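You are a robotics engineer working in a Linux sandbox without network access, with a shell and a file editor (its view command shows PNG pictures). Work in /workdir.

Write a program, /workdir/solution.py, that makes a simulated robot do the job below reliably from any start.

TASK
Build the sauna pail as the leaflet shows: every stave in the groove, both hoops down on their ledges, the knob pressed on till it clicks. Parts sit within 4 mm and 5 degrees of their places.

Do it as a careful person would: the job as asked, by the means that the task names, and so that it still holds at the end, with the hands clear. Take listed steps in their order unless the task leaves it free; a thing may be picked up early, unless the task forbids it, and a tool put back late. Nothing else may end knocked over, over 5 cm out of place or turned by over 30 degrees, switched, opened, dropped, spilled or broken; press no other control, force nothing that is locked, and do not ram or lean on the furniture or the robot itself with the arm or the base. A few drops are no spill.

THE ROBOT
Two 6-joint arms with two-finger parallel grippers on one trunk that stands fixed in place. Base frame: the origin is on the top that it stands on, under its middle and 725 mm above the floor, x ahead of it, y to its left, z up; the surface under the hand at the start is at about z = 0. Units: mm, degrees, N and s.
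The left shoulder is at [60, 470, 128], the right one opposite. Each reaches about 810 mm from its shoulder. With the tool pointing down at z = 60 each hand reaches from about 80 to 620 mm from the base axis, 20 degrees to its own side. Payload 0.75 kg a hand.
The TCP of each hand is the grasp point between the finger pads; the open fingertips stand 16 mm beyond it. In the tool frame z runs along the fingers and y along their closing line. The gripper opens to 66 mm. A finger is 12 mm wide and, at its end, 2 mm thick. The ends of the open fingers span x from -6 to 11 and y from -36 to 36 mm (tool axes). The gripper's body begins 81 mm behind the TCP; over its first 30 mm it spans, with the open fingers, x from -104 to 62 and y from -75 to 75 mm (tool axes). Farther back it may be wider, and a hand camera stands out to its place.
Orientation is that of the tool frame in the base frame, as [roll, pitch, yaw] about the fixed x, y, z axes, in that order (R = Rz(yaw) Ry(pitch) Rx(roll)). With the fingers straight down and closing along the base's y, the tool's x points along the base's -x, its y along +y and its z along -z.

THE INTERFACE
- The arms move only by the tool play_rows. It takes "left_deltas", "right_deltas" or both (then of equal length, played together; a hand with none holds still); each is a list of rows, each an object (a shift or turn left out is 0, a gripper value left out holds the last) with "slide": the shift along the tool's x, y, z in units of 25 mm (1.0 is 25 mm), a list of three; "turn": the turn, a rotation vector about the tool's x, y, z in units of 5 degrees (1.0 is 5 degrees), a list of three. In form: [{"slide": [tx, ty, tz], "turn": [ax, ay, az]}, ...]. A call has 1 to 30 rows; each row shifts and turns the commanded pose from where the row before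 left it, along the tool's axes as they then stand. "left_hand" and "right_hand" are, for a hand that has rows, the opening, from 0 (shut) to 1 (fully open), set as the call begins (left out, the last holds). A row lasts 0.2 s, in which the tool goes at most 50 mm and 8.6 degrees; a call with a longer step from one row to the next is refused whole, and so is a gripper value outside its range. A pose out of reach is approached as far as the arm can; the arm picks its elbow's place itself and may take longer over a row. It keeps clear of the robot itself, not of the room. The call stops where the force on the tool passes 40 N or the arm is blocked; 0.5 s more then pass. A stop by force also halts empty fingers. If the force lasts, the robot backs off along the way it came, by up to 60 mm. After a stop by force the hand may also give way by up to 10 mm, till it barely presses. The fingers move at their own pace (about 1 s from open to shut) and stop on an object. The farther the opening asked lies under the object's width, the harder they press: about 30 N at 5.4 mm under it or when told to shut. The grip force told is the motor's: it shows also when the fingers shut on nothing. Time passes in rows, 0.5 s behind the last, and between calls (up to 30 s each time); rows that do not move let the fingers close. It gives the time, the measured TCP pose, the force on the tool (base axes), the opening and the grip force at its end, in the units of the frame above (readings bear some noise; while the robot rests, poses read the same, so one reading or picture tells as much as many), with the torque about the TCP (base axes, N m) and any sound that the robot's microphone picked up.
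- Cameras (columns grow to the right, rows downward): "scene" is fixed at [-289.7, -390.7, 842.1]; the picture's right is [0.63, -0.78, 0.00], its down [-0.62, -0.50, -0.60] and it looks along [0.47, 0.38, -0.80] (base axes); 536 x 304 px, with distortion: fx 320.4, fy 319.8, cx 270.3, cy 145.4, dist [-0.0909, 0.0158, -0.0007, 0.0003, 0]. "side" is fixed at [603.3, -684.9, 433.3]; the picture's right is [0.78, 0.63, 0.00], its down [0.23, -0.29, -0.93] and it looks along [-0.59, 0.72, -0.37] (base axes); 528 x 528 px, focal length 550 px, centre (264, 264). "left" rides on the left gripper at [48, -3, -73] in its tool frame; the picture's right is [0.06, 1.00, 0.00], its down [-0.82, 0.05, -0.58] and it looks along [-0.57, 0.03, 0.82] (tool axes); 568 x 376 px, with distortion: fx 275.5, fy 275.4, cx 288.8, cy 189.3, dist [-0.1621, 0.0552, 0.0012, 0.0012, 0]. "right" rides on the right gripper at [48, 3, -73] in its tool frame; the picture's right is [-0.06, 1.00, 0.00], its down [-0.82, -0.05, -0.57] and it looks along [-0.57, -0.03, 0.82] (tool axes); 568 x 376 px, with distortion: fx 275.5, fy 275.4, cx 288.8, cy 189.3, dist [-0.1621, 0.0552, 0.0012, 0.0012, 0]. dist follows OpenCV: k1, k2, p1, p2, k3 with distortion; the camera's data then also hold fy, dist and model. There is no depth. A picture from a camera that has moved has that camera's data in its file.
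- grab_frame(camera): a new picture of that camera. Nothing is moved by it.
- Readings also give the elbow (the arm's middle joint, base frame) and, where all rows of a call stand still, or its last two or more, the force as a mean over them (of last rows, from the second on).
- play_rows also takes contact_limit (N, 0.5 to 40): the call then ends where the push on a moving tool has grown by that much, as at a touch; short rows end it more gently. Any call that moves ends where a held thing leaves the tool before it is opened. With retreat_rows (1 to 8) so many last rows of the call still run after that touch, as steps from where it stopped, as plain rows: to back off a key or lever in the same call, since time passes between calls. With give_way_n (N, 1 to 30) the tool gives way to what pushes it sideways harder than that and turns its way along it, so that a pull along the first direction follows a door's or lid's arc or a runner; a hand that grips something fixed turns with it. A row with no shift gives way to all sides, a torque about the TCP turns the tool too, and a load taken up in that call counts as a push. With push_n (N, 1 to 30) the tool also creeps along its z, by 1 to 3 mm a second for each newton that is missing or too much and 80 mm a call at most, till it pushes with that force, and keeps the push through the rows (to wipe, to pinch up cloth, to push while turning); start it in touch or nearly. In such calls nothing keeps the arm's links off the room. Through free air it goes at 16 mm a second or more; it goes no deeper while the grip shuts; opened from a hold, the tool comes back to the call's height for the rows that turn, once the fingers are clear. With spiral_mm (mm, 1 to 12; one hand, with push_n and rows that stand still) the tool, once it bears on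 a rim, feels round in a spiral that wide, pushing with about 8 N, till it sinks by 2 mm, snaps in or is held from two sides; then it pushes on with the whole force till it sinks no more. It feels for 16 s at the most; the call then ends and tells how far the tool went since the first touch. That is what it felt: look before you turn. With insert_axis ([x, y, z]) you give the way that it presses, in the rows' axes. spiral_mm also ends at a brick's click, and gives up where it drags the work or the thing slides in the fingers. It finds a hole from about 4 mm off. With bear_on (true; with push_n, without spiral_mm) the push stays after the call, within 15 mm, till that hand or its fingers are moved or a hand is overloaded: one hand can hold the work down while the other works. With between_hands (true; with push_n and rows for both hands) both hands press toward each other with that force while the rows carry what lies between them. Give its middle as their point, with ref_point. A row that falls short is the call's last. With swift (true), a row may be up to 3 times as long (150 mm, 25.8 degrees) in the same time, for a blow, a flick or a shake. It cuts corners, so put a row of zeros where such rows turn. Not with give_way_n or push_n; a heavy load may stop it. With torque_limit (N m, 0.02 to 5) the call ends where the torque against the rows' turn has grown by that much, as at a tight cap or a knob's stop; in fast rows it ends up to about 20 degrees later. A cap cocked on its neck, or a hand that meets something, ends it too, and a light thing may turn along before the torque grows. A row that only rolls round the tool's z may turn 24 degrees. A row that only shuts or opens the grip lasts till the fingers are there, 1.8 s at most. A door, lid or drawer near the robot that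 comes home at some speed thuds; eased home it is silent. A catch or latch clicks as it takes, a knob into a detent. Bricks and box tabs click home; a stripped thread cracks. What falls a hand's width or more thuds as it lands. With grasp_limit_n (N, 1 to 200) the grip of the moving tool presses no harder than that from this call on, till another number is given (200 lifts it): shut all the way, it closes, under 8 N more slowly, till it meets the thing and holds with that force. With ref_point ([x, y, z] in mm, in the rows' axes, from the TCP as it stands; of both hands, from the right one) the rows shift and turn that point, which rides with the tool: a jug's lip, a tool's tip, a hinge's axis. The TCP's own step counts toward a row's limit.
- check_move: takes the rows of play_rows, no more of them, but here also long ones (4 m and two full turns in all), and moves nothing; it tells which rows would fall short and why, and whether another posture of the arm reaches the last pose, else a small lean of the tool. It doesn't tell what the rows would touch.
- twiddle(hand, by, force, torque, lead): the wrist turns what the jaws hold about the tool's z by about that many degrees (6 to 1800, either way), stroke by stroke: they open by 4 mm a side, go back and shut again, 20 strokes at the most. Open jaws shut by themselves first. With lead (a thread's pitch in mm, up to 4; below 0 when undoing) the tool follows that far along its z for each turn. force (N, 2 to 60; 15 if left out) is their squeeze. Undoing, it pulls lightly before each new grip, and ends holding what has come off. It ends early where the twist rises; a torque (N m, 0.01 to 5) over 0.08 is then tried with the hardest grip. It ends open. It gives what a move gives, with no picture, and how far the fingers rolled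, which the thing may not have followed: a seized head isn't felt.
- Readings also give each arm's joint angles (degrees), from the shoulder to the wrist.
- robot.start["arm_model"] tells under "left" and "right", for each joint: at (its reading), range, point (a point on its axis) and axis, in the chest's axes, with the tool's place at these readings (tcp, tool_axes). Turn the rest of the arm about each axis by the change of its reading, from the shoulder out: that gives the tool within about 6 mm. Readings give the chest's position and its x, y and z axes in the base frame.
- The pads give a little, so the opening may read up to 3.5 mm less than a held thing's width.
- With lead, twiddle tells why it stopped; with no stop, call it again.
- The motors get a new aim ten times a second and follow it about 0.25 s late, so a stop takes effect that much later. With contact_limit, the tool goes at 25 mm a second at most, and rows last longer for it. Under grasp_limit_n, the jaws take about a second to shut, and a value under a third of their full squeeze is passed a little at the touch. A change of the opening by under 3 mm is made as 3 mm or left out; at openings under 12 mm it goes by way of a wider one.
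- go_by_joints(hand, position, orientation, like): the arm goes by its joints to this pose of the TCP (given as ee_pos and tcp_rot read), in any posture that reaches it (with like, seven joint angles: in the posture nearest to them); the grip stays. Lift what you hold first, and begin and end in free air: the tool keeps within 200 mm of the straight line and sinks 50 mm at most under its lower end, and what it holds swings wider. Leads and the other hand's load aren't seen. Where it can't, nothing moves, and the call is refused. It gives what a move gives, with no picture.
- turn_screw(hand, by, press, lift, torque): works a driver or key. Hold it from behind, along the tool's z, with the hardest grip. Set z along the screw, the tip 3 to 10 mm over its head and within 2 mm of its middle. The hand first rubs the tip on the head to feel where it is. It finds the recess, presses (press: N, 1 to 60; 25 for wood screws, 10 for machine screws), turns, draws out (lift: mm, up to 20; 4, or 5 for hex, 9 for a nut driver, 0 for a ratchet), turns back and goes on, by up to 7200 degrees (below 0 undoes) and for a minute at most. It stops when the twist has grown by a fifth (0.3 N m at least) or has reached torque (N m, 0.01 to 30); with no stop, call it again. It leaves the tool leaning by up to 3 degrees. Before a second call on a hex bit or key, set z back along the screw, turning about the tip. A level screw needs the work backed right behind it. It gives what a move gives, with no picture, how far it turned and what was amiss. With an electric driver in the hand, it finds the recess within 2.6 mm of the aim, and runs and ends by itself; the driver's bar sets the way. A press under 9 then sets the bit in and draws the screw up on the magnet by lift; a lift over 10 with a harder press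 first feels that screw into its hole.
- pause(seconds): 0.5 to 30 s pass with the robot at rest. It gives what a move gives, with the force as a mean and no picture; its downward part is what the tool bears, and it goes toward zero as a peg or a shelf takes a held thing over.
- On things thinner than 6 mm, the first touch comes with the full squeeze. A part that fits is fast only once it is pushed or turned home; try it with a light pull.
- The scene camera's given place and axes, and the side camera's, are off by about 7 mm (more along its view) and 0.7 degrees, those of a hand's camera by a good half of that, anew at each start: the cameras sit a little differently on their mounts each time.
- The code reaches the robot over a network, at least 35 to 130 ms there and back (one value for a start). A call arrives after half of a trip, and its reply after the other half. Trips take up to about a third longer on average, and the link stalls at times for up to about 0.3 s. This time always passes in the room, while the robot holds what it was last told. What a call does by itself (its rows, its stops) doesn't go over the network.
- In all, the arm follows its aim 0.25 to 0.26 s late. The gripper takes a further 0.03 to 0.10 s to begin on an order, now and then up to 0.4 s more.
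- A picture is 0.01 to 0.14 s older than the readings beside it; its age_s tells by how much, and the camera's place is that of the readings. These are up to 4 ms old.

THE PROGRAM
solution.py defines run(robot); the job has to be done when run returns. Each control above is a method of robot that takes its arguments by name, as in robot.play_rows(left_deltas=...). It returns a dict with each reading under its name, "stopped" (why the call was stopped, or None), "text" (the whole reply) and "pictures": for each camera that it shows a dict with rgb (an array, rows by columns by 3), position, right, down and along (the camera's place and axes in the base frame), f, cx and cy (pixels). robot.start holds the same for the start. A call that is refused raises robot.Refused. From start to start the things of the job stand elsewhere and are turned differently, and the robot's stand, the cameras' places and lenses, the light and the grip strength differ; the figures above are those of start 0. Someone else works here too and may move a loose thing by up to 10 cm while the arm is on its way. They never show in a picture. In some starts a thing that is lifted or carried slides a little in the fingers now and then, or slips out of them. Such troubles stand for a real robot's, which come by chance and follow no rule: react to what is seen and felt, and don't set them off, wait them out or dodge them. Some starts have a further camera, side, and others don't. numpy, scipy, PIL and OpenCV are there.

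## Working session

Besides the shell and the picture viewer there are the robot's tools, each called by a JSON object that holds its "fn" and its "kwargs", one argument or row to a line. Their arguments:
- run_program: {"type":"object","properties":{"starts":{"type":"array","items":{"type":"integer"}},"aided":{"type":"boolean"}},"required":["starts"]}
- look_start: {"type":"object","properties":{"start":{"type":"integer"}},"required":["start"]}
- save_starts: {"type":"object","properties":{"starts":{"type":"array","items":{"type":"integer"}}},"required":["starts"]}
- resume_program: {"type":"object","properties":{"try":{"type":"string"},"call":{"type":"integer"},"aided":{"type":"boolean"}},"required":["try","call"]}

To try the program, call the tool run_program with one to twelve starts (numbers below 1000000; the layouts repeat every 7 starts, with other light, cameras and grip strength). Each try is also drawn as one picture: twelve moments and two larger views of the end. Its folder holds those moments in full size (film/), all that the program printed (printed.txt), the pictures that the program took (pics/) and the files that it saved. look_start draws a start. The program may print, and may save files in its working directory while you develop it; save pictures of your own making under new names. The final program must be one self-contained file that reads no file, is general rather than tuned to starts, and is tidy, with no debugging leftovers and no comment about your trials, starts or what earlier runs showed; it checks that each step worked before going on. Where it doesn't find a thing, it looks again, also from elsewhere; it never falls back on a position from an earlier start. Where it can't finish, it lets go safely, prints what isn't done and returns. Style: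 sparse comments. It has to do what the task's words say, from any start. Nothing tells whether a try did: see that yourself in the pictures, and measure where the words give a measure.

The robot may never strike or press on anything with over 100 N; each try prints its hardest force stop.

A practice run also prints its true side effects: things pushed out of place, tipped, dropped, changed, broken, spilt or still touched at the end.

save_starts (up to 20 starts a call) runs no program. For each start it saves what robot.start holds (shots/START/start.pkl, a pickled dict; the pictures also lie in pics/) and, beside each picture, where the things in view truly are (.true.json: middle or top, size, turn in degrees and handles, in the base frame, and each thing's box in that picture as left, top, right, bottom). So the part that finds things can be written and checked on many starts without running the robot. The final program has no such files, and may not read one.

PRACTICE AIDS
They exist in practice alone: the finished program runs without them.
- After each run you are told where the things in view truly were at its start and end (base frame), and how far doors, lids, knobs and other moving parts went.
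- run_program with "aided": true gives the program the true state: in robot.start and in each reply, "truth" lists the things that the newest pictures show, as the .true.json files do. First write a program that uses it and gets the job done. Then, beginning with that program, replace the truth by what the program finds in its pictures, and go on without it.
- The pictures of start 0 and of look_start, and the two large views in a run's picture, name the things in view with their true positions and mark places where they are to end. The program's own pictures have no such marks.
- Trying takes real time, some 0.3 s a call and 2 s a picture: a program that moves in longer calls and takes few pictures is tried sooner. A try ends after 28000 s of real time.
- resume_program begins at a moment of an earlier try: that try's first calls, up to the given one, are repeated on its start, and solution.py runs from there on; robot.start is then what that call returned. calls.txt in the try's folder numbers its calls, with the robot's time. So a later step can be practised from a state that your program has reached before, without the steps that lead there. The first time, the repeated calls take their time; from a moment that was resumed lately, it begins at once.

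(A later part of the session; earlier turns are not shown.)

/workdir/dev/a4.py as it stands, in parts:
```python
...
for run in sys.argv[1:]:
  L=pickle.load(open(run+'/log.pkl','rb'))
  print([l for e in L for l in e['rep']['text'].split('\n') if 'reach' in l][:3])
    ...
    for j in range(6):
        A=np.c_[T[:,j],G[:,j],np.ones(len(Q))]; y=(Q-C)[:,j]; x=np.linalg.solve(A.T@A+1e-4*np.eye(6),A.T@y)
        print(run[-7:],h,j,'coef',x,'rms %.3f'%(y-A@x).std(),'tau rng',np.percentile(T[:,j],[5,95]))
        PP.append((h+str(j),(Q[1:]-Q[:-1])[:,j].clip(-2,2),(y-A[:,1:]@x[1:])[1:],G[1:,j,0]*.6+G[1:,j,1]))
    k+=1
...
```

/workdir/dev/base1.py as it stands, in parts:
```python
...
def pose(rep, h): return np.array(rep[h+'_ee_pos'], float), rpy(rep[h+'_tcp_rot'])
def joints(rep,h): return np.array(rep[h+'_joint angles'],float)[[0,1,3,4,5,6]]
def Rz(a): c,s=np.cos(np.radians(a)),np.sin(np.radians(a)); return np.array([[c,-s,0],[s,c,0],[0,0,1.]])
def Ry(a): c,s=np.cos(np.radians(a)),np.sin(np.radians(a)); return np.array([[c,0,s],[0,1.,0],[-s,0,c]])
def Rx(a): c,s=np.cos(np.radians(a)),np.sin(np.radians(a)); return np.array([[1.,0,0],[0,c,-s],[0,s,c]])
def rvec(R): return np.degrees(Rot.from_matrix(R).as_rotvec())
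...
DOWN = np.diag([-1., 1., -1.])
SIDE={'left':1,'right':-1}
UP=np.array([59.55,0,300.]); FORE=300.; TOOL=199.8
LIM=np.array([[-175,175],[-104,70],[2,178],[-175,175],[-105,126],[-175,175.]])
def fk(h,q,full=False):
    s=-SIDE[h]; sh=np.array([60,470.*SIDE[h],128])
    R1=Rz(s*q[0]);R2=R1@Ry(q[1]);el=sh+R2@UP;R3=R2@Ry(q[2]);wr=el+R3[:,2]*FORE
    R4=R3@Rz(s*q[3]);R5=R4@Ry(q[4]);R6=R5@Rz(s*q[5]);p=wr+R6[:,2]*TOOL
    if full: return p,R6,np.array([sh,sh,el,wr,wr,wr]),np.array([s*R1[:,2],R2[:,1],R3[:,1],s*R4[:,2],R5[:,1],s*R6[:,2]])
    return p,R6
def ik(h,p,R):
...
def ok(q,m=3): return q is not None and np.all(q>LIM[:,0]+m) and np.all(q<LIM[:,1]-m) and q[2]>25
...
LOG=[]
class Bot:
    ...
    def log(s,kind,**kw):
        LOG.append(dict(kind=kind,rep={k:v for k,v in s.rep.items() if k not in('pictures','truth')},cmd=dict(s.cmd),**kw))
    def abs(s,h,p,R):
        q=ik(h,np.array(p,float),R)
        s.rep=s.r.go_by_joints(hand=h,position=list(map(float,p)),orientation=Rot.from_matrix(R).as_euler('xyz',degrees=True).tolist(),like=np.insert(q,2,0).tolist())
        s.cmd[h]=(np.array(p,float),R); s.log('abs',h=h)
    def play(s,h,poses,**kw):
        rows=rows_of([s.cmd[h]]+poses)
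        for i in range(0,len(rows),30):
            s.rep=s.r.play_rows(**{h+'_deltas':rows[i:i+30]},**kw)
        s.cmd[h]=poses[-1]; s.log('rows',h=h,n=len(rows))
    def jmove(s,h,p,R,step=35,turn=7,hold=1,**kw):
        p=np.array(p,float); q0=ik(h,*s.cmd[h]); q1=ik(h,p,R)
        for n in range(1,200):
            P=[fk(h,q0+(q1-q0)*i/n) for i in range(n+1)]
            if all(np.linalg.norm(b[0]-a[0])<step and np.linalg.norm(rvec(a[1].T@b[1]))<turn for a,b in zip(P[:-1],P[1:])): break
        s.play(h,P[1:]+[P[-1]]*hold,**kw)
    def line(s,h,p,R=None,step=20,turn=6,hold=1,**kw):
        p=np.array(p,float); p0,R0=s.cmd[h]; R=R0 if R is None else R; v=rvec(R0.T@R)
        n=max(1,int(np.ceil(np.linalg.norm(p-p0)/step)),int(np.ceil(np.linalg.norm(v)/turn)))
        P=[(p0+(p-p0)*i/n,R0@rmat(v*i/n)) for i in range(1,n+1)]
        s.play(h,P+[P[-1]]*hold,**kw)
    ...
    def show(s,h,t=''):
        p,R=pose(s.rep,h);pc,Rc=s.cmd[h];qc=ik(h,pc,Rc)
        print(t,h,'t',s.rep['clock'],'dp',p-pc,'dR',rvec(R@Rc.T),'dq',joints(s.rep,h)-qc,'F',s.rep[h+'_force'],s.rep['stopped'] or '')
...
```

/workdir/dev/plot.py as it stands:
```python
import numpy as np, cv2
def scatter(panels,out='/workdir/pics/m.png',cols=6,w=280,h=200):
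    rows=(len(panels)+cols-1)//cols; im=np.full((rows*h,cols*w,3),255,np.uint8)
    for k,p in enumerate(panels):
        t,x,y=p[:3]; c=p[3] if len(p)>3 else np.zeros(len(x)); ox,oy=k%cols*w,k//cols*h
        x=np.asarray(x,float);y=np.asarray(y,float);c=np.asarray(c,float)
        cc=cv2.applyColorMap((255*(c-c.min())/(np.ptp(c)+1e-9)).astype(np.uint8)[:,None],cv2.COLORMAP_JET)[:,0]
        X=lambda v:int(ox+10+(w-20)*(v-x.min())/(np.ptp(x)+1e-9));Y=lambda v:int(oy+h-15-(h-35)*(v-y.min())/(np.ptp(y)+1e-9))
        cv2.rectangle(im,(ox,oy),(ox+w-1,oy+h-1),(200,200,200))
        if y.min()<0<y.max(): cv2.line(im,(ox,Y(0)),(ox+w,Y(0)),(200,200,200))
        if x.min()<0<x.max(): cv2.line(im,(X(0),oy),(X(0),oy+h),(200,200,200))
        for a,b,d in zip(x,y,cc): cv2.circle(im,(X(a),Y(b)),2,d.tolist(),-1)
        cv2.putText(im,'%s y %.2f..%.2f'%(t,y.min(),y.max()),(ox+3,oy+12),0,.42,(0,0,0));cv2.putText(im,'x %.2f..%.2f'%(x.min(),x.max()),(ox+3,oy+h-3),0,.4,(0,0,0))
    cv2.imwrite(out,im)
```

View /workdir/pics/m.png

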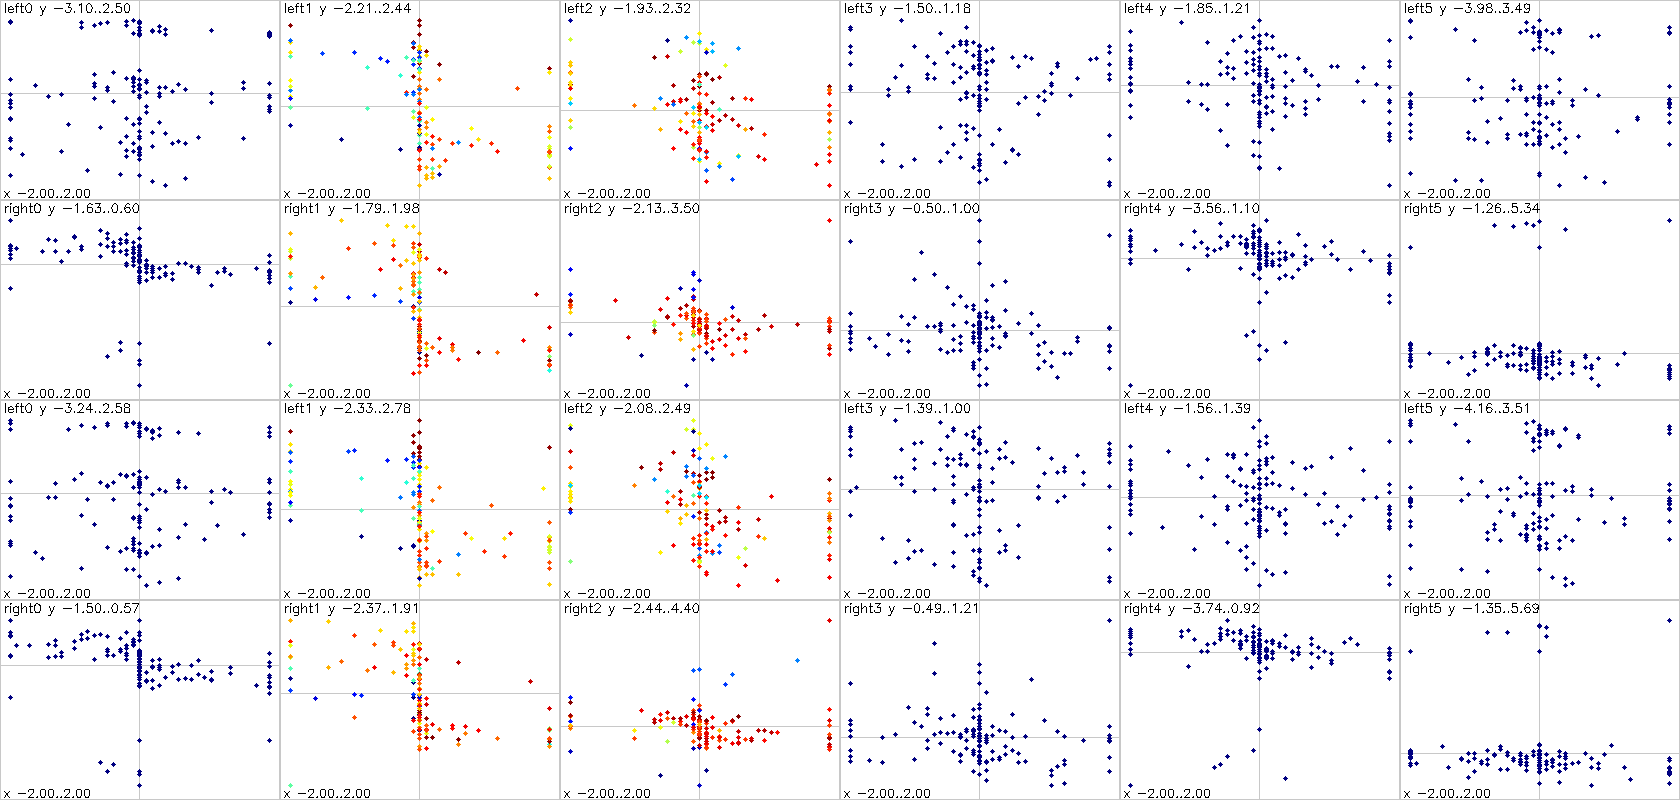

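{"fn": "run_program", "kwargs": {
  "starts": [3],
  "aided": true
}}

```text
start 3: the program ran to its end; ended at 7 s after 63 calls; force stops 0; side effects: none; picture: runs/006_start3/film.png
truly, at the start (base frame, mm): pail bottom middle [203.0, -39.0, 16.0], turned -99.0 degrees; handle stave middle [320.0, 242.0, 111.0], turned -91.0 degrees; stave middle [320.0, 192.0, 76.0], turned -91.0 degrees; stave middle [319.0, 142.0, 76.0], turned -91.0 degrees; stave middle [260.0, 243.0, 76.0], turned -91.0 degrees; stave middle [260.0, 193.0, 76.0], turned -91.0 degrees; stave middle [259.0, 143.0, 76.0], turned -91.0 degrees; stave middle [310.0, -261.0, 76.0], turned -107.0 degrees; stave middle [296.0, -309.0, 76.0], turned -107.0 degrees; stave middle [282.0, -357.0, 76.0], turned -107.0 degrees; stave middle [253.0, -244.0, 76.0], turned -107.0 degrees; stave middle [238.0, -292.0, 76.0], turned -107.0 degrees; stave middle [224.0, -340.0, 76.0], turned -107.0 degrees; copper hoop middle [82.0, 199.0, 9.0], turned -104.0 degrees; black hoop middle [62.0, -266.0, 9.0], turned -90.0 degrees; grip knob middle [-1.0, -117.0, 14.0], turned -90.0 degrees
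truly, at the end (base frame, mm): pail bottom middle [203.0, -39.0, 16.0], turned -99.0 degrees; handle stave middle [320.0, 242.0, 111.0], turned -91.0 degrees; stave middle [320.0, 192.0, 76.0], turned -91.0 degrees; stave middle [319.0, 142.0, 76.0], turned -91.0 degrees; stave middle [260.0, 243.0, 76.0], turned -91.0 degrees; stave middle [260.0, 193.0, 76.0], turned -91.0 degrees; stave middle [259.0, 143.0, 76.0], turned -91.0 degrees; stave middle [310.0, -261.0, 76.0], turned -107.0 degrees; stave middle [296.0, -309.0, 76.0], turned -107.0 degrees; stave middle [282.0, -357.0, 76.0], turned -107.0 degrees; stave middle [253.0, -244.0, 76.0], turned -107.0 degrees; stave middle [238.0, -292.0, 76.0], turned -107.0 degrees; stave middle [224.0, -340.0, 76.0], turned -107.0 degrees; copper hoop middle [82.0, 199.0, 9.0], turned -104.0 degrees; black hoop middle [62.0, -266.0, 9.0], turned -90.0 degrees; grip knob middle [-1.0, -117.0, 14.0], turned -90.0 degrees
0 15  160   100   120   130   150   160   180 
0 60  140   100   120   130   150   160   180 
0 120   80   100   120   130   150   160   180 
0 240   90   100   120   130   150   160   230t
25 15  140    10    30    50    60    80    90 
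25 60  130    10    30    50    60    80    90 
25 120    0    20    30    50    60    80   230t
25 240    0    20    30    50    60   230j  230j
(75, -27, 60) right hand would fall short: row 1 (row 1: the arm would meet the robot's body; short by 144.0 mm and 0.0 degrees; no clear posture reaches the last pose from here; it does with the tool turned by [0.0, 30.0, 0.0] degrees about the base axes)
(0, -117, 20) right hand would fall short: row 1 (row 1: the arm would meet the robot's body; short by 196.0 mm and 0.0 degrees; no clear posture reaches the last pose from here)
(60, -130, 20) right hand would fall short: row 1 (row 1: the arm would meet the robot's body; short by 129.0 mm and 0.0 degrees; no clear posture reaches the last pose from here; it does with the tool turned by [0.0, 30.0, 0.0] degrees about the base axes)
(23, -170, 20) right hand would fall short: row 1 (row 1: the arm would meet the robot's body; short by 158.0 mm and 0.0 degrees; no clear posture reaches the last pose from here)
(110, -260, 20) every row is in reach
```

```bash
cd /workdir; sed -i 's/^LIM=np.array(\[\[-175,175\]/LIM=np.array([[-70,79]/' dev/base1.py; cat dev/base1.py > solution.py; cat >> solution.py <<'EOF'

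def run(robot):
    b=Bot(robot)
    rng=np.random.default_rng(1)
    try:
      for h in ['left','right']:
        o='right' if h=='left' else 'left'
        b.abs(o,[330,400*SIDE[o],300],DOWN)
        b.abs(h,[220,90*SIDE[h],265],DOWN)
        for k in range(22):
            while True:
                p=np.array([rng.uniform(170,300),SIDE[h]*rng.uniform(-60,330),rng.uniform(100,290)]); R=Rz(rng.uniform(-90,90)*1)@Ry(rng.uniform(-10,10))@Rx(rng.uniform(-10,10))@DOWN
                if abs(p[1])>60 and p[2]<260: continue
                if ok(ik(h,p,R),6): break
            if abs(p[1])>60 or abs(b.cmd[h][0][1])>60:
                b.jmove(h,[220,70*SIDE[h],255],DOWN)
            b.jmove(h,p,R); b.line(h,p,R,hold=3)
            for j in range(4):
                q=ik(h,*b.cmd[h])+rng.uniform(-1,1,6)*rng.choice([1,2])*np.array([.5,1.5,1,1,1,1])
                b.play(h,[fk(h,q)]*3)
        b.jmove(h,[220,70*SIDE[h],255],DOWN)
      h='right'
      b.jmove(h,[330,-430,260],DOWN); b.line(h,[330,-430,60],right_hand=0); LOG.append(dict(kind='mark',h=None,rep=b.rep))
      for z in [40,30,20,15,10,5,0,-5,-10,-20,-30,-20,-10,0,10,20,40]:
          b.line(h,[330,-430,z],hold=2); b.show(h,'z%d %.1f'%(z,b.rep['right_ee_pos'][2]))
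      b.line(h,[330,-430,-10],step=5,right_hand=0,contact_limit=4); b.show(h,'cl %.1f'%b.rep['right_ee_pos'][2]); print([l for l in b.rep['text'].split('\n') if not l.startswith(('left_','right_','chest'))])
      b.cmd[h]=pose(b.rep,h); b.line(h,b.cmd[h][0]+[0,0,30]); b.show(h,'after')
      b.abs(h,[330,-430,50],DOWN); b.show(h)
      b.line(h,[330,-430,30]); b.show(h)
      b.line(h,[330,-430,30],hold=10,push_n=15); b.show(h,'push %.1f'%b.rep['right_ee_pos'][2]); print([l for l in b.rep['text'].split('\n') if not l.startswith(('left_','right_','chest'))])
      b.cmd[h]=pose(b.rep,h); b.line(h,b.cmd[h][0]+[0,0,40]); b.show(h,'after')
    finally:
        pickle.dump(LOG, open('log.pkl','wb'))
EOF
```

```text
(no output)
```

{"fn": "run_program", "kwargs": {
  "starts": [0,13],
  "aided": true
}}

```text
start 0: the program ran to its end; ended at 479 s after 325 calls; force stops 4, the hardest at 65 N; side effects: none; picture: runs/007_start0/film.png
truly, at the start (base frame, mm): pail bottom middle [186.0, 13.0, 16.0], turned -77.0 degrees; handle stave middle [258.0, 278.0, 111.0], turned -101.0 degrees; stave middle [249.0, 229.0, 76.0], turned -101.0 degrees; stave middle [239.0, 180.0, 76.0], turned -101.0 degrees; stave middle [199.0, 289.0, 76.0], turned -101.0 degrees; stave middle [190.0, 240.0, 76.0], turned -101.0 degrees; stave middle [180.0, 191.0, 76.0], turned -101.0 degrees; stave middle [247.0, -223.0, 76.0], turned -97.0 degrees; stave middle [241.0, -272.0, 76.0], turned -97.0 degrees; stave middle [235.0, -322.0, 76.0], turned -97.0 degrees; stave middle [188.0, -215.0, 76.0], turned -97.0 degrees; stave middle [182.0, -265.0, 76.0], turned -97.0 degrees; stave middle [175.0, -314.0, 76.0], turned -97.0 degrees; copper hoop middle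 [38.0, 254.0, 9.0], turned -89.0 degrees; black hoop middle [23.0, -251.0, 9.0], turned -84.0 degrees; grip knob middle [18.0, -95.0, 14.0], turned -94.0 degrees
truly, at the end (base frame, mm): pail bottom middle [186.0, 13.0, 16.0], turned -77.0 degrees; handle stave middle [258.0, 278.0, 111.0], turned -101.0 degrees; stave middle [249.0, 229.0, 76.0], turned -101.0 degrees; stave middle [239.0, 180.0, 76.0], turned -101.0 degrees; stave middle [199.0, 289.0, 76.0], turned -101.0 degrees; stave middle [190.0, 240.0, 76.0], turned -101.0 degrees; stave middle [180.0, 191.0, 76.0], turned -101.0 degrees; stave middle [247.0, -223.0, 76.0], turned -97.0 degrees; stave middle [241.0, -272.0, 76.0], turned -97.0 degrees; stave middle [235.0, -322.0, 76.0], turned -97.0 degrees; stave middle [188.0, -215.0, 76.0], turned -97.0 degrees; stave middle [182.0, -265.0, 76.0], turned -97.0 degrees; stave middle [175.0, -314.0, 76.0], turned -97.0 degrees; copper hoop middle [38.0, 254.0, 9.0], turned -89.0 degrees; black hoop middle [23.0, -251.0, 9.0], turned -84.0 degrees; grip knob middle [18.0, -95.0, 14.0], turned -94.0 degrees
ool passed its limit at 65 N (the readings are from after the stop); the commanded pose is now the measured one
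z-20 18.3 right t 466.1 dp [-2.3 -1.4 38.3] dR [ 0.   0.3 -0.2] dq [-0.33 -6.79 -1.75  0.1   8.84 -0.23] F [0.0, -0.6, -11.5] 
z-10 28.0 right t 467.3 dp [-3.4 -1.5 38. ] dR [ 0.   0.4 -0.1] dq [-0.23 -6.48 -1.92  0.1   8.9  -0.23] F [-1.3, 0.2, -11.8] 
z0 38.1 right t 468.4 dp [-2.6 -1.5 38.1] dR [ 0.   0.5 -0.1] dq [-0.23 -6.15 -2.31  0.1   8.95 -0.23] F [-0.1, -1.5, -11.6] 
z10 47.7 right t 469.6 dp [-3.1 -1.  37.7] dR [0.  0.5 0. ] dq [-0.13 -5.88 -2.53  0.1   8.91 -0.23] F [0.3, -0.8, -10.7] 
z20 57.5 right t 470.8 dp [-3.6 -0.9 37.5] dR [0.  0.5 0. ] dq [-0.13 -5.68 -2.58  0.1   8.76 -0.23] F [0.2, -0.8, -10.8] 
z40 78.2 right t 472.0 dp [-3.7 -1.1 38.2] dR [0.  0.5 0. ] dq [-0.13 -5.12 -3.17  0.1   8.79 -0.23] F [0.4, 0.6, -10.5] 
cl 76.1 right t 473.3 dp [ 0.  -0.4 86.1] dR [ 0.2 -0.8  0. ] dq [ -0.13 -12.98  -6.02   0.1   18.3   -0.23] F [-3.2, -0.8, -3.1] stopped in row 4 (right hand): the force on the tool changed by as much as was asked; the commanded pose now lies on the row's line, as far along as the tool got
['clock: 473.3', "right joints allow a turn about the tool's z of: [160.0, -180.0]", 'stops so far: 3, the hardest at 65 N', "stopped in row 4 (right hand): the force on the tool changed by as much as was asked; the commanded pose now lies on the row's line, as far along as the tool got"]
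after right t 474.5 dp [-0.9 -0.3 -6.7] dR [-0.2  1.3 -0. ] dq [ 0.02  1.27  0.08  0.01 -0.13 -0.04] F [0.8, -0.9, -10.0] 
 right t 475.5 dp [ 0.6 -0.5  1.8] dR [-0.1 -0.2 -0.1] dq [-0.03 -0.26 -0.12 -0.1   0.27  0.07] F [1.9, 0.6, 7.5] 
 right t 476.5 dp [ 0.5 -0.5  0.8] dR [-0.  -0.2 -0.1] dq [-0.03 -0.16  0.04 -0.1   0.02  0.07] F [3.5, 0.2, 6.7] 
push 15.9 right t 478.2 dp [  0.9  -0.3 -14.1] dR [-0.  -0.5 -0.3] dq [-0.03  2.04  1.14 -0.1  -3.58  0.27] F [-3.3, -1.2, 3.3] stopped in row 6 (right hand): the force on the tool passed its limit at 47 N (the readings are from after the stop); the commanded pose is now the measured one
['clock: 478.2', "right joints allow a turn about the tool's z of: [160.0, -180.0]", 'stops so far: 4, the hardest at 65 N', 'stopped in row 6 (right hand): the force on the tool passed its limit at 47 N (the readings are from after the stop); the commanded pose is now the measured one']
after right t 479.3 dp [-5.6 -0.7 -8.5] dR [-0.29  1.4   0.1 ] dq [ 0.01  1.07  0.84 -0.01 -0.51 -0.05] F [-0.3, -0.9, -11.4]

start 13: the program ran to its end; ended at 479 s after 325 calls; force stops 5, the hardest at 60 N; side effects: none; picture: runs/007_start13/film.png
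truly, at the start (base frame, mm): pail bottom middle [162.0, -15.0, 16.0], turned -88.0 degrees; handle stave middle [264.0, 226.0, 111.0], turned -95.0 degrees; stave middle [260.0, 176.0, 76.0], turned -95.0 degrees; stave middle [256.0, 126.0, 76.0], turned -95.0 degrees; stave middle [204.0, 231.0, 76.0], turned -95.0 degrees; stave middle [200.0, 181.0, 76.0], turned -95.0 degrees; stave middle [196.0, 131.0, 76.0], turned -95.0 degrees; stave middle [238.0, -197.0, 76.0], turned -91.0 degrees; stave middle [238.0, -247.0, 76.0], turned -91.0 degrees; stave middle [237.0, -297.0, 76.0], turned -91.0 degrees; stave middle [178.0, -197.0, 76.0], turned -91.0 degrees; stave middle [178.0, -247.0, 76.0], turned -91.0 degrees; stave middle [177.0, -297.0, 76.0], turned -91.0 degrees; copper hoop middle [23.0, 238.0, 9.0], turned -97.0 degrees; black hoop middle [23.0, -262.0, 9.0], turned -93.0 degrees; grip knob middle [30.0, -118.0, 14.0], turned -83.0 degrees
truly, at the end (base frame, mm): pail bottom middle [162.0, -15.0, 16.0], turned -88.0 degrees; handle stave middle [264.0, 226.0, 111.0], turned -95.0 degrees; stave middle [260.0, 176.0, 76.0], turned -95.0 degrees; stave middle [256.0, 126.0, 76.0], turned -95.0 degrees; stave middle [204.0, 231.0, 76.0], turned -95.0 degrees; stave middle [200.0, 181.0, 76.0], turned -95.0 degrees; stave middle [196.0, 131.0, 76.0], turned -95.0 degrees; stave middle [238.0, -197.0, 76.0], turned -91.0 degrees; stave middle [238.0, -247.0, 76.0], turned -91.0 degrees; stave middle [237.0, -297.0, 76.0], turned -91.0 degrees; stave middle [178.0, -197.0, 76.0], turned -91.0 degrees; stave middle [178.0, -247.0, 76.0], turned -91.0 degrees; stave middle [177.0, -297.0, 76.0], turned -91.0 degrees; copper hoop middle [23.0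, 238.0, 9.0], turned -97.0 degrees; black hoop middle [23.0, -262.0, 9.0], turned -93.0 degrees; grip knob middle [30.0, -118.0, 14.0], turned -83.0 degrees
 limit at 48 N (the readings are from after the stop); the commanded pose is now the measured one
z-20 18.5 right t 466.0 dp [-4.9 -1.8 38.5] dR [-0.41  0.9   0.7 ] dq [-0.03 -6.89 -1.65 -0.4   9.54 -0.53] F [-0.3, 0.1, -10.1] 
z-10 29.7 right t 467.1 dp [-4.6 -1.7 39.7] dR [-0.4  0.8  0.7] dq [-0.03 -6.68 -2.12 -0.4   9.7  -0.53] F [-0.6, -0.2, -9.9] 
z0 39.2 right t 468.3 dp [-4.9 -1.9 39.2] dR [-0.41  0.9   0.7 ] dq [-0.03 -6.45 -2.31 -0.4   9.75 -0.53] F [-0.1, -0.1, -11.2] 
z10 48.9 right t 469.5 dp [-5.2 -1.5 38.9] dR [-0.41  0.9   0.8 ] dq [ 0.07 -6.08 -2.53 -0.4   9.61 -0.53] F [0.7, -2.3, -11.0] 
z20 59.3 right t 470.7 dp [-4.2 -1.3 39.3] dR [-0.4  0.8  0.7] dq [ 0.07 -5.78 -2.98 -0.4   9.56 -0.53] F [1.1, -0.3, -10.3] 
z40 79.2 right t 471.8 dp [-4.  -1.2 39.2] dR [-0.41  0.9   0.7 ] dq [ 0.07 -5.02 -3.47 -0.3   9.49 -0.53] F [1.6, -0.3, -9.8] 
cl 79.2 right t 473.0 dp [-1.5 -0.9 89.2] dR [-0.3  0.1  0.7] dq [  0.07 -13.08  -6.72  -0.4   20.    -0.53] F [2.0, 0.8, 0.3] stopped in row 3 (right hand): the force on the tool changed by as much as was asked; the commanded pose now lies on the row's line, as far along as the tool got
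['clock: 473.0', "right joints allow a turn about the tool's z of: [160.0, -180.0]", 'stops so far: 4, the hardest at 60 N', "stopped in row 3 (right hand): the force on the tool changed by as much as was asked; the commanded pose now lies on the row's line, as far along as the tool got"]
after right t 474.2 dp [-2.8 -0.6 -8.2] dR [-0.11  0.7  -0.1 ] dq [ 0.01  0.71  1.   -0.09 -0.95 -0.02] F [1.5, 0.2, -9.8] 
 right t 475.2 dp [-0.2  0.5  1.7] dR [ 0.  -0.1  0.3] dq [ 0.07 -0.26 -0.12  0.    0.27 -0.23] F [2.1, 1.0, 6.7] 
 right t 476.1 dp [1.6 0.6 1.4] dR [ 0.  -0.1  0.3] dq [ 0.07  0.04 -0.36  0.    0.22 -0.23] F [1.7, 1.6, 6.9] 
push 15.8 right t 477.8 dp [  1.    0.7 -14.2] dR [ 0.  -0.2  0.3] dq [ 0.07  2.24  0.94  0.   -3.28 -0.23] F [-2.6, -0.8, 2.5] stopped in row 6 (right hand): the force on the tool passed its limit at 52 N (the readings are from after the stop); the commanded pose is now the measured one
['clock: 477.8', "right joints allow a turn about the tool's z of: [160.0, -180.0]", 'stops so far: 5, the hardest at 60 N', 'stopped in row 6 (right hand): the force on the tool passed its limit at 52 N (the readings are from after the stop); the commanded pose is now the measured one']
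after right t 479.0 dp [-4.1 -0.3 -7.3] dR [-0.21  1.4  -0.1 ] dq [ 0.04  1.13  0.49  0.04 -0.12  0.02] F [0.2, -1.5, -9.9]
```

```bash
cd /workdir; head -12 runs/007_start0/printed.txt | cut -c1-200; python3 - <<'EOF'
import re
s=open('/workdir/dev/a4.py').read()
s=s.replace("L=pickle.load(open(run+'/log.pkl','rb'))","L=pickle.load(open(run+'/log.pkl','rb')); L=L[:[e['kind'] for e in L].index('mark')]")
s=s.replace("A=np.c_[T[:,j],G[:,j],np.ones(len(Q))]","d=np.r_[0,np.diff(Q[:,j])]; A=np.c_[np.sign(d),G[:,j],np.ones(len(Q))]; mv=abs(d)>.25")
s=s.replace("x=np.linalg.solve(A.T@A+1e-4*np.eye(6),A.T@y)","x=np.linalg.solve(A[mv].T@A[mv]+1e-1*np.eye(6),A[mv].T@y[mv])").replace("(y-A@x).std()","(y-A@x)[mv].std()").replace(",'tau rng',np.percentile(T[:,j],[5,95])","")
s=s.replace("(y-A[:,1:]@x[1:])[1:]","y[1:]")
open('/workdir/dev/a4.py','w').write(s)
EOF
python3 dev/a4.py runs/007_start0 runs/007_start13
```

```text
z40 39.9 right t 453.9 dp [ 0.1 -1.9 -0.1] dR [-0.1 -0.   0.2] dq [-0.33 -0.02  0.03 -0.1  -0.01 -0.43] F [1.6, -0.2, 7.4] 
z30 29.9 right t 455.0 dp [ 0.6 -1.6 -0.1] dR [-0.1 -0.1  0.2] dq [-0.33  0.04 -0.06 -0.1   0.02 -0.43] F [2.3, 0.1, 7.8] 
z20 20.6 right t 456.2 dp [ 0.8 -1.9  0.6] dR [-0.1 -0.1  0.2] dq [-0.33  0.02 -0.08 -0.1   0.06 -0.43] F [2.6, -0.3, 8.2] 
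z15 15.9 right t 457.4 dp [ 0.9 -1.7  0.9] dR [-0.1 -0.1  0.2] dq [-0.33 -0.07 -0.21 -0.1   0.18 -0.43] F [1.6, 0.2, 11.6] 
z10 15.6 right t 458.6 dp [ 0.9 -1.7  5.6] dR [-0.1 -0.1  0.1] dq [-0.33 -0.78 -0.43 -0.1   1.11 -0.43] F [-2.3, -0.9, 29.4] 
z5 16.3 right t 459.5 dp [ 0.9  0.1 11.3] dR [ 0.  -0.3  0.2] dq [-0.03 -1.8  -0.73  0.    2.33 -0.23] F [-1.6, 0.5, -1.5] stopped in row 2 (right hand): the force on the tool passed its limit at 47 N
z0 15.9 right t 460.7 dp [ 2.1 -0.8 15.9] dR [ 0.  -0.6  0.1] dq [-0.13 -2.55 -1.01 -0.1   2.95 -0.23] F [0.2, 1.0, 16.8] 
z-5 15.5 right t 461.9 dp [ 2.1 -0.8 20.5] dR [ 0.  -0.7  0.1] dq [-0.13 -3.41 -1.17 -0.1   3.88 -0.23] F [-9.5, 1.3, 36.5] 
z-10 16.0 right t 462.7 dp [ 2.1 -0.7 26. ] dR [-0.1 -0.8  0.1] dq [-0.03 -4.48 -1.32 -0.3   5.   -0.03] F [-4.2, -1.4, 3.7] stopped in row 2 (right hand): the force on the tool passed its limit at 62
z-20 15.6 right t 463.9 dp [ 2.1 -0.7 35.6] dR [-0.1 -0.9  0.1] dq [-0.03 -6.19 -1.75 -0.3   7.14  0.07] F [-10.7, -2.5, 36.2] 
z-30 15.8 right t 464.9 dp [ 1.9 -1.1 45.8] dR [ 0.89 -0.71 -1.39] dq [-0.83 -8.06 -2.11  1.2   9.47 -0.33] F [-10.0, -2.2, 15.9] stopped in row 2 (right hand): the force on the tool passed its limit 
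z-20 18.3 right t 466.1 dp [-2.3 -1.4 38.3] dR [ 0.   0.3 -0.2] dq [-0.33 -6.79 -1.75  0.1   8.84 -0.23] F [0.0, -0.6, -11.5] 
[]
_start0 left 0 coef [-0.15  0.    0.    0.    0.    0.02] rms 0.112
_start0 left 1 coef [-0.92  0.9   0.32  0.21 -0.06  0.35] rms 0.194
_start0 left 2 coef [-0.29  0.    0.23  0.13  0.11  0.26] rms 0.253
_start0 left 3 coef [-0.11  0.    0.    0.58 -0.06  0.  ] rms 0.110
_start0 left 4 coef [-0.21  0.    0.    0.27 -0.07 -0.09] rms 0.191
_start0 left 5 coef [-0.19  0.    0.   -0.   -0.43  0.02] rms 0.169
_start0 right 0 coef [-0.14  0.    0.    0.    0.    0.01] rms 0.123
_start0 right 1 coef [-1.13  1.18  0.07  0.53 -0.17  0.44] rms 0.310
_start0 right 2 coef [-0.4   0.    0.9  -0.    0.28 -0.1 ] rms 0.567
_start0 right 3 coef [-0.12  0.    0.    0.34 -0.1  -0.02] rms 0.122
_start0 right 4 coef [-0.21  0.    0.   -0.07 -0.19 -0.3 ] rms 0.335
_start0 right 5 coef [-0.22  0.    0.   -0.   -0.34 -0.05] rms 0.195
[]
start13 left 0 coef [-0.15  0.    0.    0.    0.    0.02] rms 0.160
start13 left 1 coef [-1.06  1.11  0.26 -0.16  0.06  0.37] rms 0.222
start13 left 2 coef [-0.33  0.    0.41  0.91 -0.1   0.02] rms 0.290
start13 left 3 coef [-0.09  0.    0.    0.26 -0.04  0.  ] rms 0.127
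start13 left 4 coef [-0.17  0.    0.   -0.12 -0.03 -0.1 ] rms 0.195
start13 left 5 coef [-0.17  0.    0.    0.   -0.35 -0.01] rms 0.196
start13 right 0 coef [-0.17  0.    0.    0.    0.    0.  ] rms 0.101
start13 right 1 coef [-1.11  1.32 -0.06  0.25 -0.05  0.58] rms 0.208
start13 right 2 coef [-0.33  0.   -0.97  0.36  0.17  1.64] rms 0.487
start13 right 3 coef [-0.1   0.    0.    0.55 -0.06  0.04] rms 0.101
start13 right 4 coef [-0.12  0.    0.    0.2  -0.1  -0.19] rms 0.277
start13 right 5 coef [-0.17  0.    0.    0.   -0.28 -0.07] rms 0.143
```

View /workdir/pics/m.png

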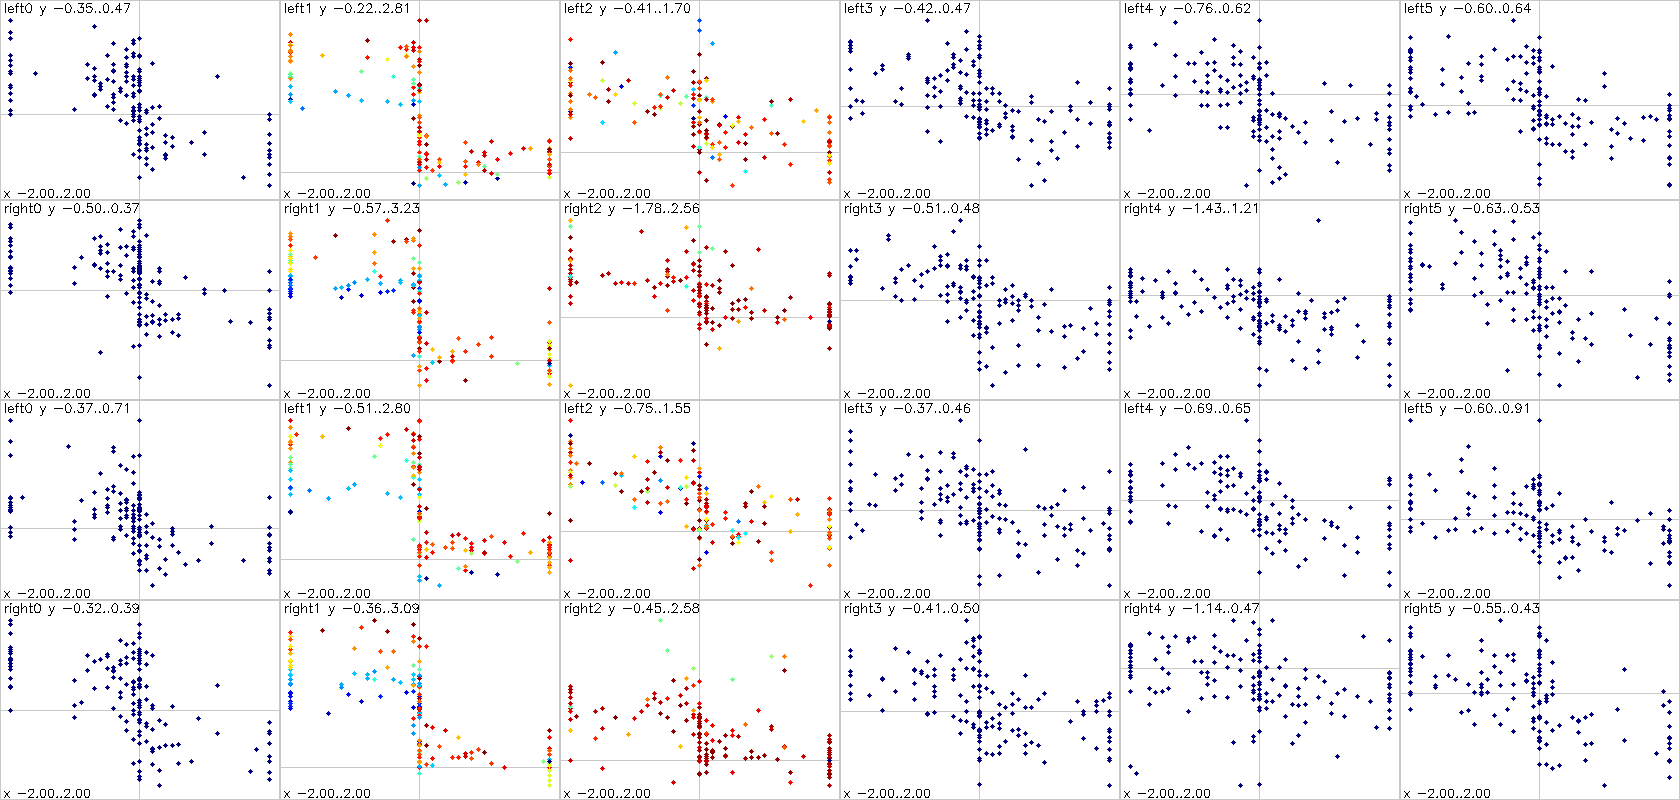

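```bash
cd /workdir; cat > dev/a5.py <<'EOF'
import sys,pickle,re; sys.path.insert(0,'/workdir/dev')
from vis1 import *
from plot import scatter
def gb(h,q):
    p,R,P,A=fk(h,q,True); z=np.array([0,0,-1.])
    return np.array([[A[i]@np.cross(v,z)*(i<=j) for v,j in [((P[2]-P[1])/300,1),((P[3]-P[2])/300,2),(R[:,2],5),(R[:,0],5)]] for i in range(6)])
def qm(h,rep):
    q=joints(rep,h); p,R=pose(rep,h); p0,R0,P,A=fk(h,q,True)
    J=np.r_[np.radians(np.cross(A,p0-P)).T,A.T,np.eye(6)]; r=np.r_[p-p0,rvec(R@R0.T),np.zeros(6)]; w=np.r_[[.5]*3,[1]*9]
    return q+np.linalg.lstsq(J*w[:,None],r*w,rcond=None)[0]
PP=[];AQ=[];AE=[];AG=[];AD=[];AK=[]
for k,run in enumerate(sys.argv[1:]):
  L=pickle.load(open(run+'/log.pkl','rb')); L=L[:[e['kind'] for e in L].index('mark')]
  for h in ['left','right']:
    D=[e for e in L if e['h']==h]
    Q=np.array([qm(h,e['rep']) for e in D]); C=np.array([ik(h,*e['cmd'][h]) for e in D]); G=np.array([gb(h,q) for q in Q])
    d=np.r_[np.zeros((1,6)),np.diff(Q,axis=0)]
    for i in range(1,len(Q)):
        if abs(C[i]-C[i-1]).max()<1e-6: d[i]=d[i-1]; d[i-1]=0
    AQ.append(Q);AE.append(Q-C);AG.append(G);AD.append(d);AK.append(np.full(len(Q),2*k+(h=='left')))
Q,E,G,d,K=map(np.concatenate,(AQ,AE,AG,AD,AK))
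for j in range(6):
    for s in (1,-1):
        m=(d[:,j]*s>.15)&(Q[:,2]>35); A=np.c_[G[:,j],np.ones(len(Q))][m]; y=E[m,j]; x=np.linalg.solve(A.T@A+np.diag([.3]*4+[0]),A.T@y); r=y-A@x
        print(j,s,x,'rms %.3f'%r.std(),'per arm',np.array([r[K[m]==k].mean() for k in range(4)]))
        if j<3: PP+= [('%d %d vs q'%(j,s),Q[m,j],r,K[m]),('vs step',np.log(abs(d[m,j])),r,K[m]),('vs q mod',Q[m,j]%1,r,K[m])]
scatter(PP)
EOF
python3 dev/a5.py runs/007_start0 runs/007_start13
```

```text
0 1 [ 0.    0.    0.    0.   -0.13] rms 0.112 per arm [ 0.    0.   -0.01  0.01]
0 -1 [0.   0.   0.   0.   0.15] rms 0.129 per arm [-0.01  0.01 -0.01  0.  ]
1 1 [ 0.55 -0.06  0.33  0.01 -0.06] rms 0.210 per arm [-0.07  0.06 -0.01 -0.01]
1 -1 [ 1.38  0.09  0.02 -0.03  1.48] rms 0.191 per arm [ 0.05 -0.12  0.03  0.01]
2 1 [0.   0.1  0.22 0.   0.1 ] rms 0.372 per arm [ 0.07  0.01 -0.   -0.09]
2 -1 [ 0.    0.16  0.26 -0.04  0.69] rms 0.335 per arm [ 0.17 -0.12  0.15 -0.13]
3 1 [ 0.    0.    0.48 -0.03 -0.09] rms 0.124 per arm [-0.03 -0.01  0.03  0.01]
3 -1 [ 0.    0.    0.28 -0.05  0.11] rms 0.121 per arm [ 0.01  0.    0.03 -0.03]
4 1 [ 0.    0.    0.07  0.01 -0.3 ] rms 0.234 per arm [-0.09  0.01  0.01  0.06]
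4 -1 [ 0.    0.    0.12 -0.01  0.05] rms 0.219 per arm [-0.07  0.05 -0.02  0.03]
5 1 [ 0.    0.   -0.   -0.39 -0.18] rms 0.177 per arm [-0.05  0.03 -0.03  0.03]
5 -1 [ 0.    0.   -0.   -0.25  0.17] rms 0.187 per arm [-0.    0.04 -0.04  0.  ]
```

View /workdir/pics/m.png

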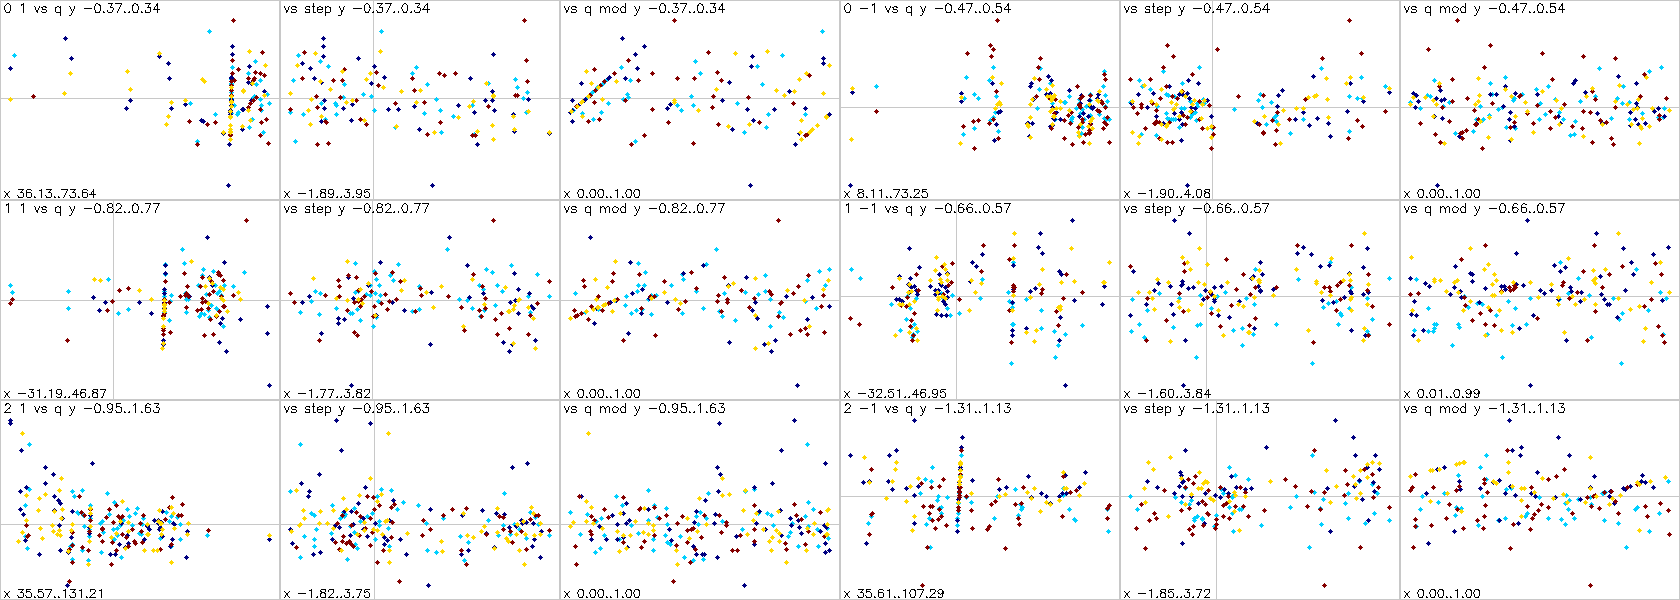

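```bash
cd /workdir; cat > dev/a6.py <<'EOF'
import sys,pickle,re; sys.path.insert(0,'/workdir/dev')
from vis1 import *
from plot import scatter
exec(open('dev/a5.py').read().split('PP=[]')[0])
PP=[]
for k,run in enumerate(sys.argv[1:]):
  L=pickle.load(open(run+'/log.pkl','rb')); L=L[:[e['kind'] for e in L].index('mark')]
  for h in ['left']:
    D=[e for e in L if e['h']==h]
    Q=np.array([qm(h,e['rep']) for e in D]); C=np.array([ik(h,*e['cmd'][h]) for e in D]); t=np.array([e['rep']['clock'] for e in D])
    d=np.r_[np.zeros((1,6)),np.diff(Q,axis=0)]; same=np.r_[False,abs(np.diff(C,axis=0)).max(1)<1e-6]
    print('same cmd moves',d[same].std(0)); print(d[same][:6])
    for j,f in [(0,.14),(3,.1),(5,.18)]:
        m=(abs(d[:,j])>.15)&~same; r=((Q-C)[:,j]+f*np.sign(d[:,j]))
        PP.append(('j%d'%j,t[m],r[m],np.sign(d[m,j]))); print(j,'autocorr',np.corrcoef(r[m][1:],r[m][:-1])[0,1])
    if k==0:
        for i in range(8,26): print(D[i]['n'],'dc',C[i]-C[i-1],'dq',d[i],'e',(Q-C)[i])
scatter(PP,cols=3,w=500)
EOF
python3 dev/a6.py runs/007_start0 runs/007_start13
```

```text
same cmd moves [0.06 0.06 0.13 0.04 0.06 0.05]
[[-0.03  0.05 -0.07 -0.    0.01  0.03]
 [-0.03 -0.08  0.11  0.06 -0.07 -0.01]
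 [-0.2  -0.06  0.09  0.07 -0.01  0.1 ]
 [ 0.02  0.02 -0.03 -0.    0.01 -0.04]
 [-0.01 -0.08  0.08 -0.01 -0.01 -0.01]
 [-0.11 -0.09  0.18  0.11 -0.1  -0.05]]
0 autocorr -0.05395199953214561
3 autocorr 0.1635682714468558
5 autocorr 0.20036803216852755
9 dc [ -4.31  -4.7    1.06   9.68  -2.72 -53.09] dq [ -3.89  -2.68   1.15   9.56  -3.01 -53.06] e [ 0.22  2.38  0.6  -0.17 -0.24  0.29]
4 dc [ 0. -0.  0.  0. -0.  0.] dq [-0.03 -0.08  0.11  0.06 -0.07 -0.01] e [ 0.19  2.3   0.71 -0.11 -0.31  0.28]
3 dc [ 0.65 -2.01 -0.5  -0.73  0.77 -1.29] dq [ 0.31 -2.13  0.2  -0.46  0.41 -1.58] e [-0.16  2.18  1.41  0.16 -0.66 -0.01]
3 dc [-0.49 -0.71 -0.16 -0.79  0.27 -0.24] dq [-0.15 -0.81 -0.03 -0.82  0.19 -0.17] e [ 0.19  2.08  1.54  0.13 -0.74  0.06]
3 dc [ 0.23  0.46 -0.14  0.73  0.26  0.62] dq [-0.01 -0.05 -0.01  0.49  0.26  0.06] e [-0.05  1.56  1.67 -0.11 -0.74 -0.5 ]
3 dc [ 0.04 -0.91  0.99 -0.51 -0.49 -0.85] dq [ 0.09 -0.21 -0.05 -0.6   0.03 -0.22] e [-0.    2.27  0.62 -0.2  -0.23  0.13]
9 dc [  6.12 -12.77  22.65  -9.19 -12.42  56.2 ] dq [  5.91 -12.83  22.13  -8.89 -12.1   55.67] e [-0.21  2.2   0.1   0.09  0.1  -0.41]
9 dc [ -8.69 -15.98  15.77   7.37   3.15  41.99] dq [ -8.2  -16.39  15.75   7.06   2.81  42.02] e [ 0.28  1.79  0.08 -0.22 -0.24 -0.37]
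4 dc [ 0. -0.  0. -0. -0.  0.] dq [-0.2  -0.06  0.09  0.07 -0.01  0.1 ] e [ 0.08  1.73  0.16 -0.15 -0.25 -0.27]
3 dc [ 0.19  2.51  0.76  0.   -1.69 -0.05] dq [-0.01  0.63  0.94  0.07 -1.32  0.11] e [-0.12 -0.15  0.35 -0.07  0.13 -0.12]
3 dc [-0.37  0.02  0.57 -0.41  0.54  0.05] dq [-0.06  0.07  0.65 -0.31  0.03  0.08] e [ 0.19 -0.1   0.42  0.03 -0.38 -0.09]
3 dc [-0.7   2.79 -0.39 -0.82  1.39 -1.5 ] dq [-0.71  2.78  0.12 -0.7   1.23 -1.19] e [ 0.18 -0.11  0.94  0.15 -0.54  0.22]
3 dc [-0.62 -0.65 -1.07  1.36 -0.44  1.9 ] dq [-0.5  -0.02 -1.11  0.89 -0.    1.61] e [ 0.3   0.51  0.89 -0.32 -0.1  -0.06]
9 dc [ 10.19  11.31 -15.63  -7.51  -2.94 -42.39] dq [  9.6   11.02 -15.77  -6.93  -2.43 -42.16] e [-0.29  0.22  0.75  0.25  0.41  0.18]
5 dc [  4.42   9.89  -5.64   3.39   0.96 -15.39] dq [  4.5    9.96  -5.51   3.04   0.15 -15.42] e [-0.21  0.29  0.88 -0.1  -0.4   0.14]
4 dc [0. 0. 0. 0. 0. 0.] dq [ 0.02  0.02 -0.03 -0.    0.01 -0.04] e [-0.19  0.31  0.85 -0.1  -0.38  0.1 ]
3 dc [ 0.72  1.39  0.41 -0.85  1.13 -0.99] dq [ 0.79  1.49 -0.06 -0.74  1.1  -0.89] e [-0.12  0.41  0.38  0.01 -0.42  0.2 ]
3 dc [ 0.46  0.12  0.55  0.06  0.22 -0.93] dq [ 0.42  0.09  0.51  0.03  0.32 -0.73] e [-0.16  0.38  0.34 -0.02 -0.32  0.41]
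same cmd moves [0.02 0.05 0.1  0.02 0.05 0.03]
[[-0.01  0.03 -0.07 -0.    0.02 -0.  ]
 [-0.01 -0.05 -0.01  0.01  0.   -0.01]
 [-0.01 -0.01  0.09  0.02  0.05  0.09]
 [ 0.    0.02 -0.06  0.03 -0.    0.01]
 [-0.01 -0.03  0.05  0.01 -0.02  0.04]
 [-0.09 -0.13  0.24 -0.01 -0.02 -0.05]]
0 autocorr 0.47255727637618483
3 autocorr -0.04054823474608628
5 autocorr 0.3715080934951576
```

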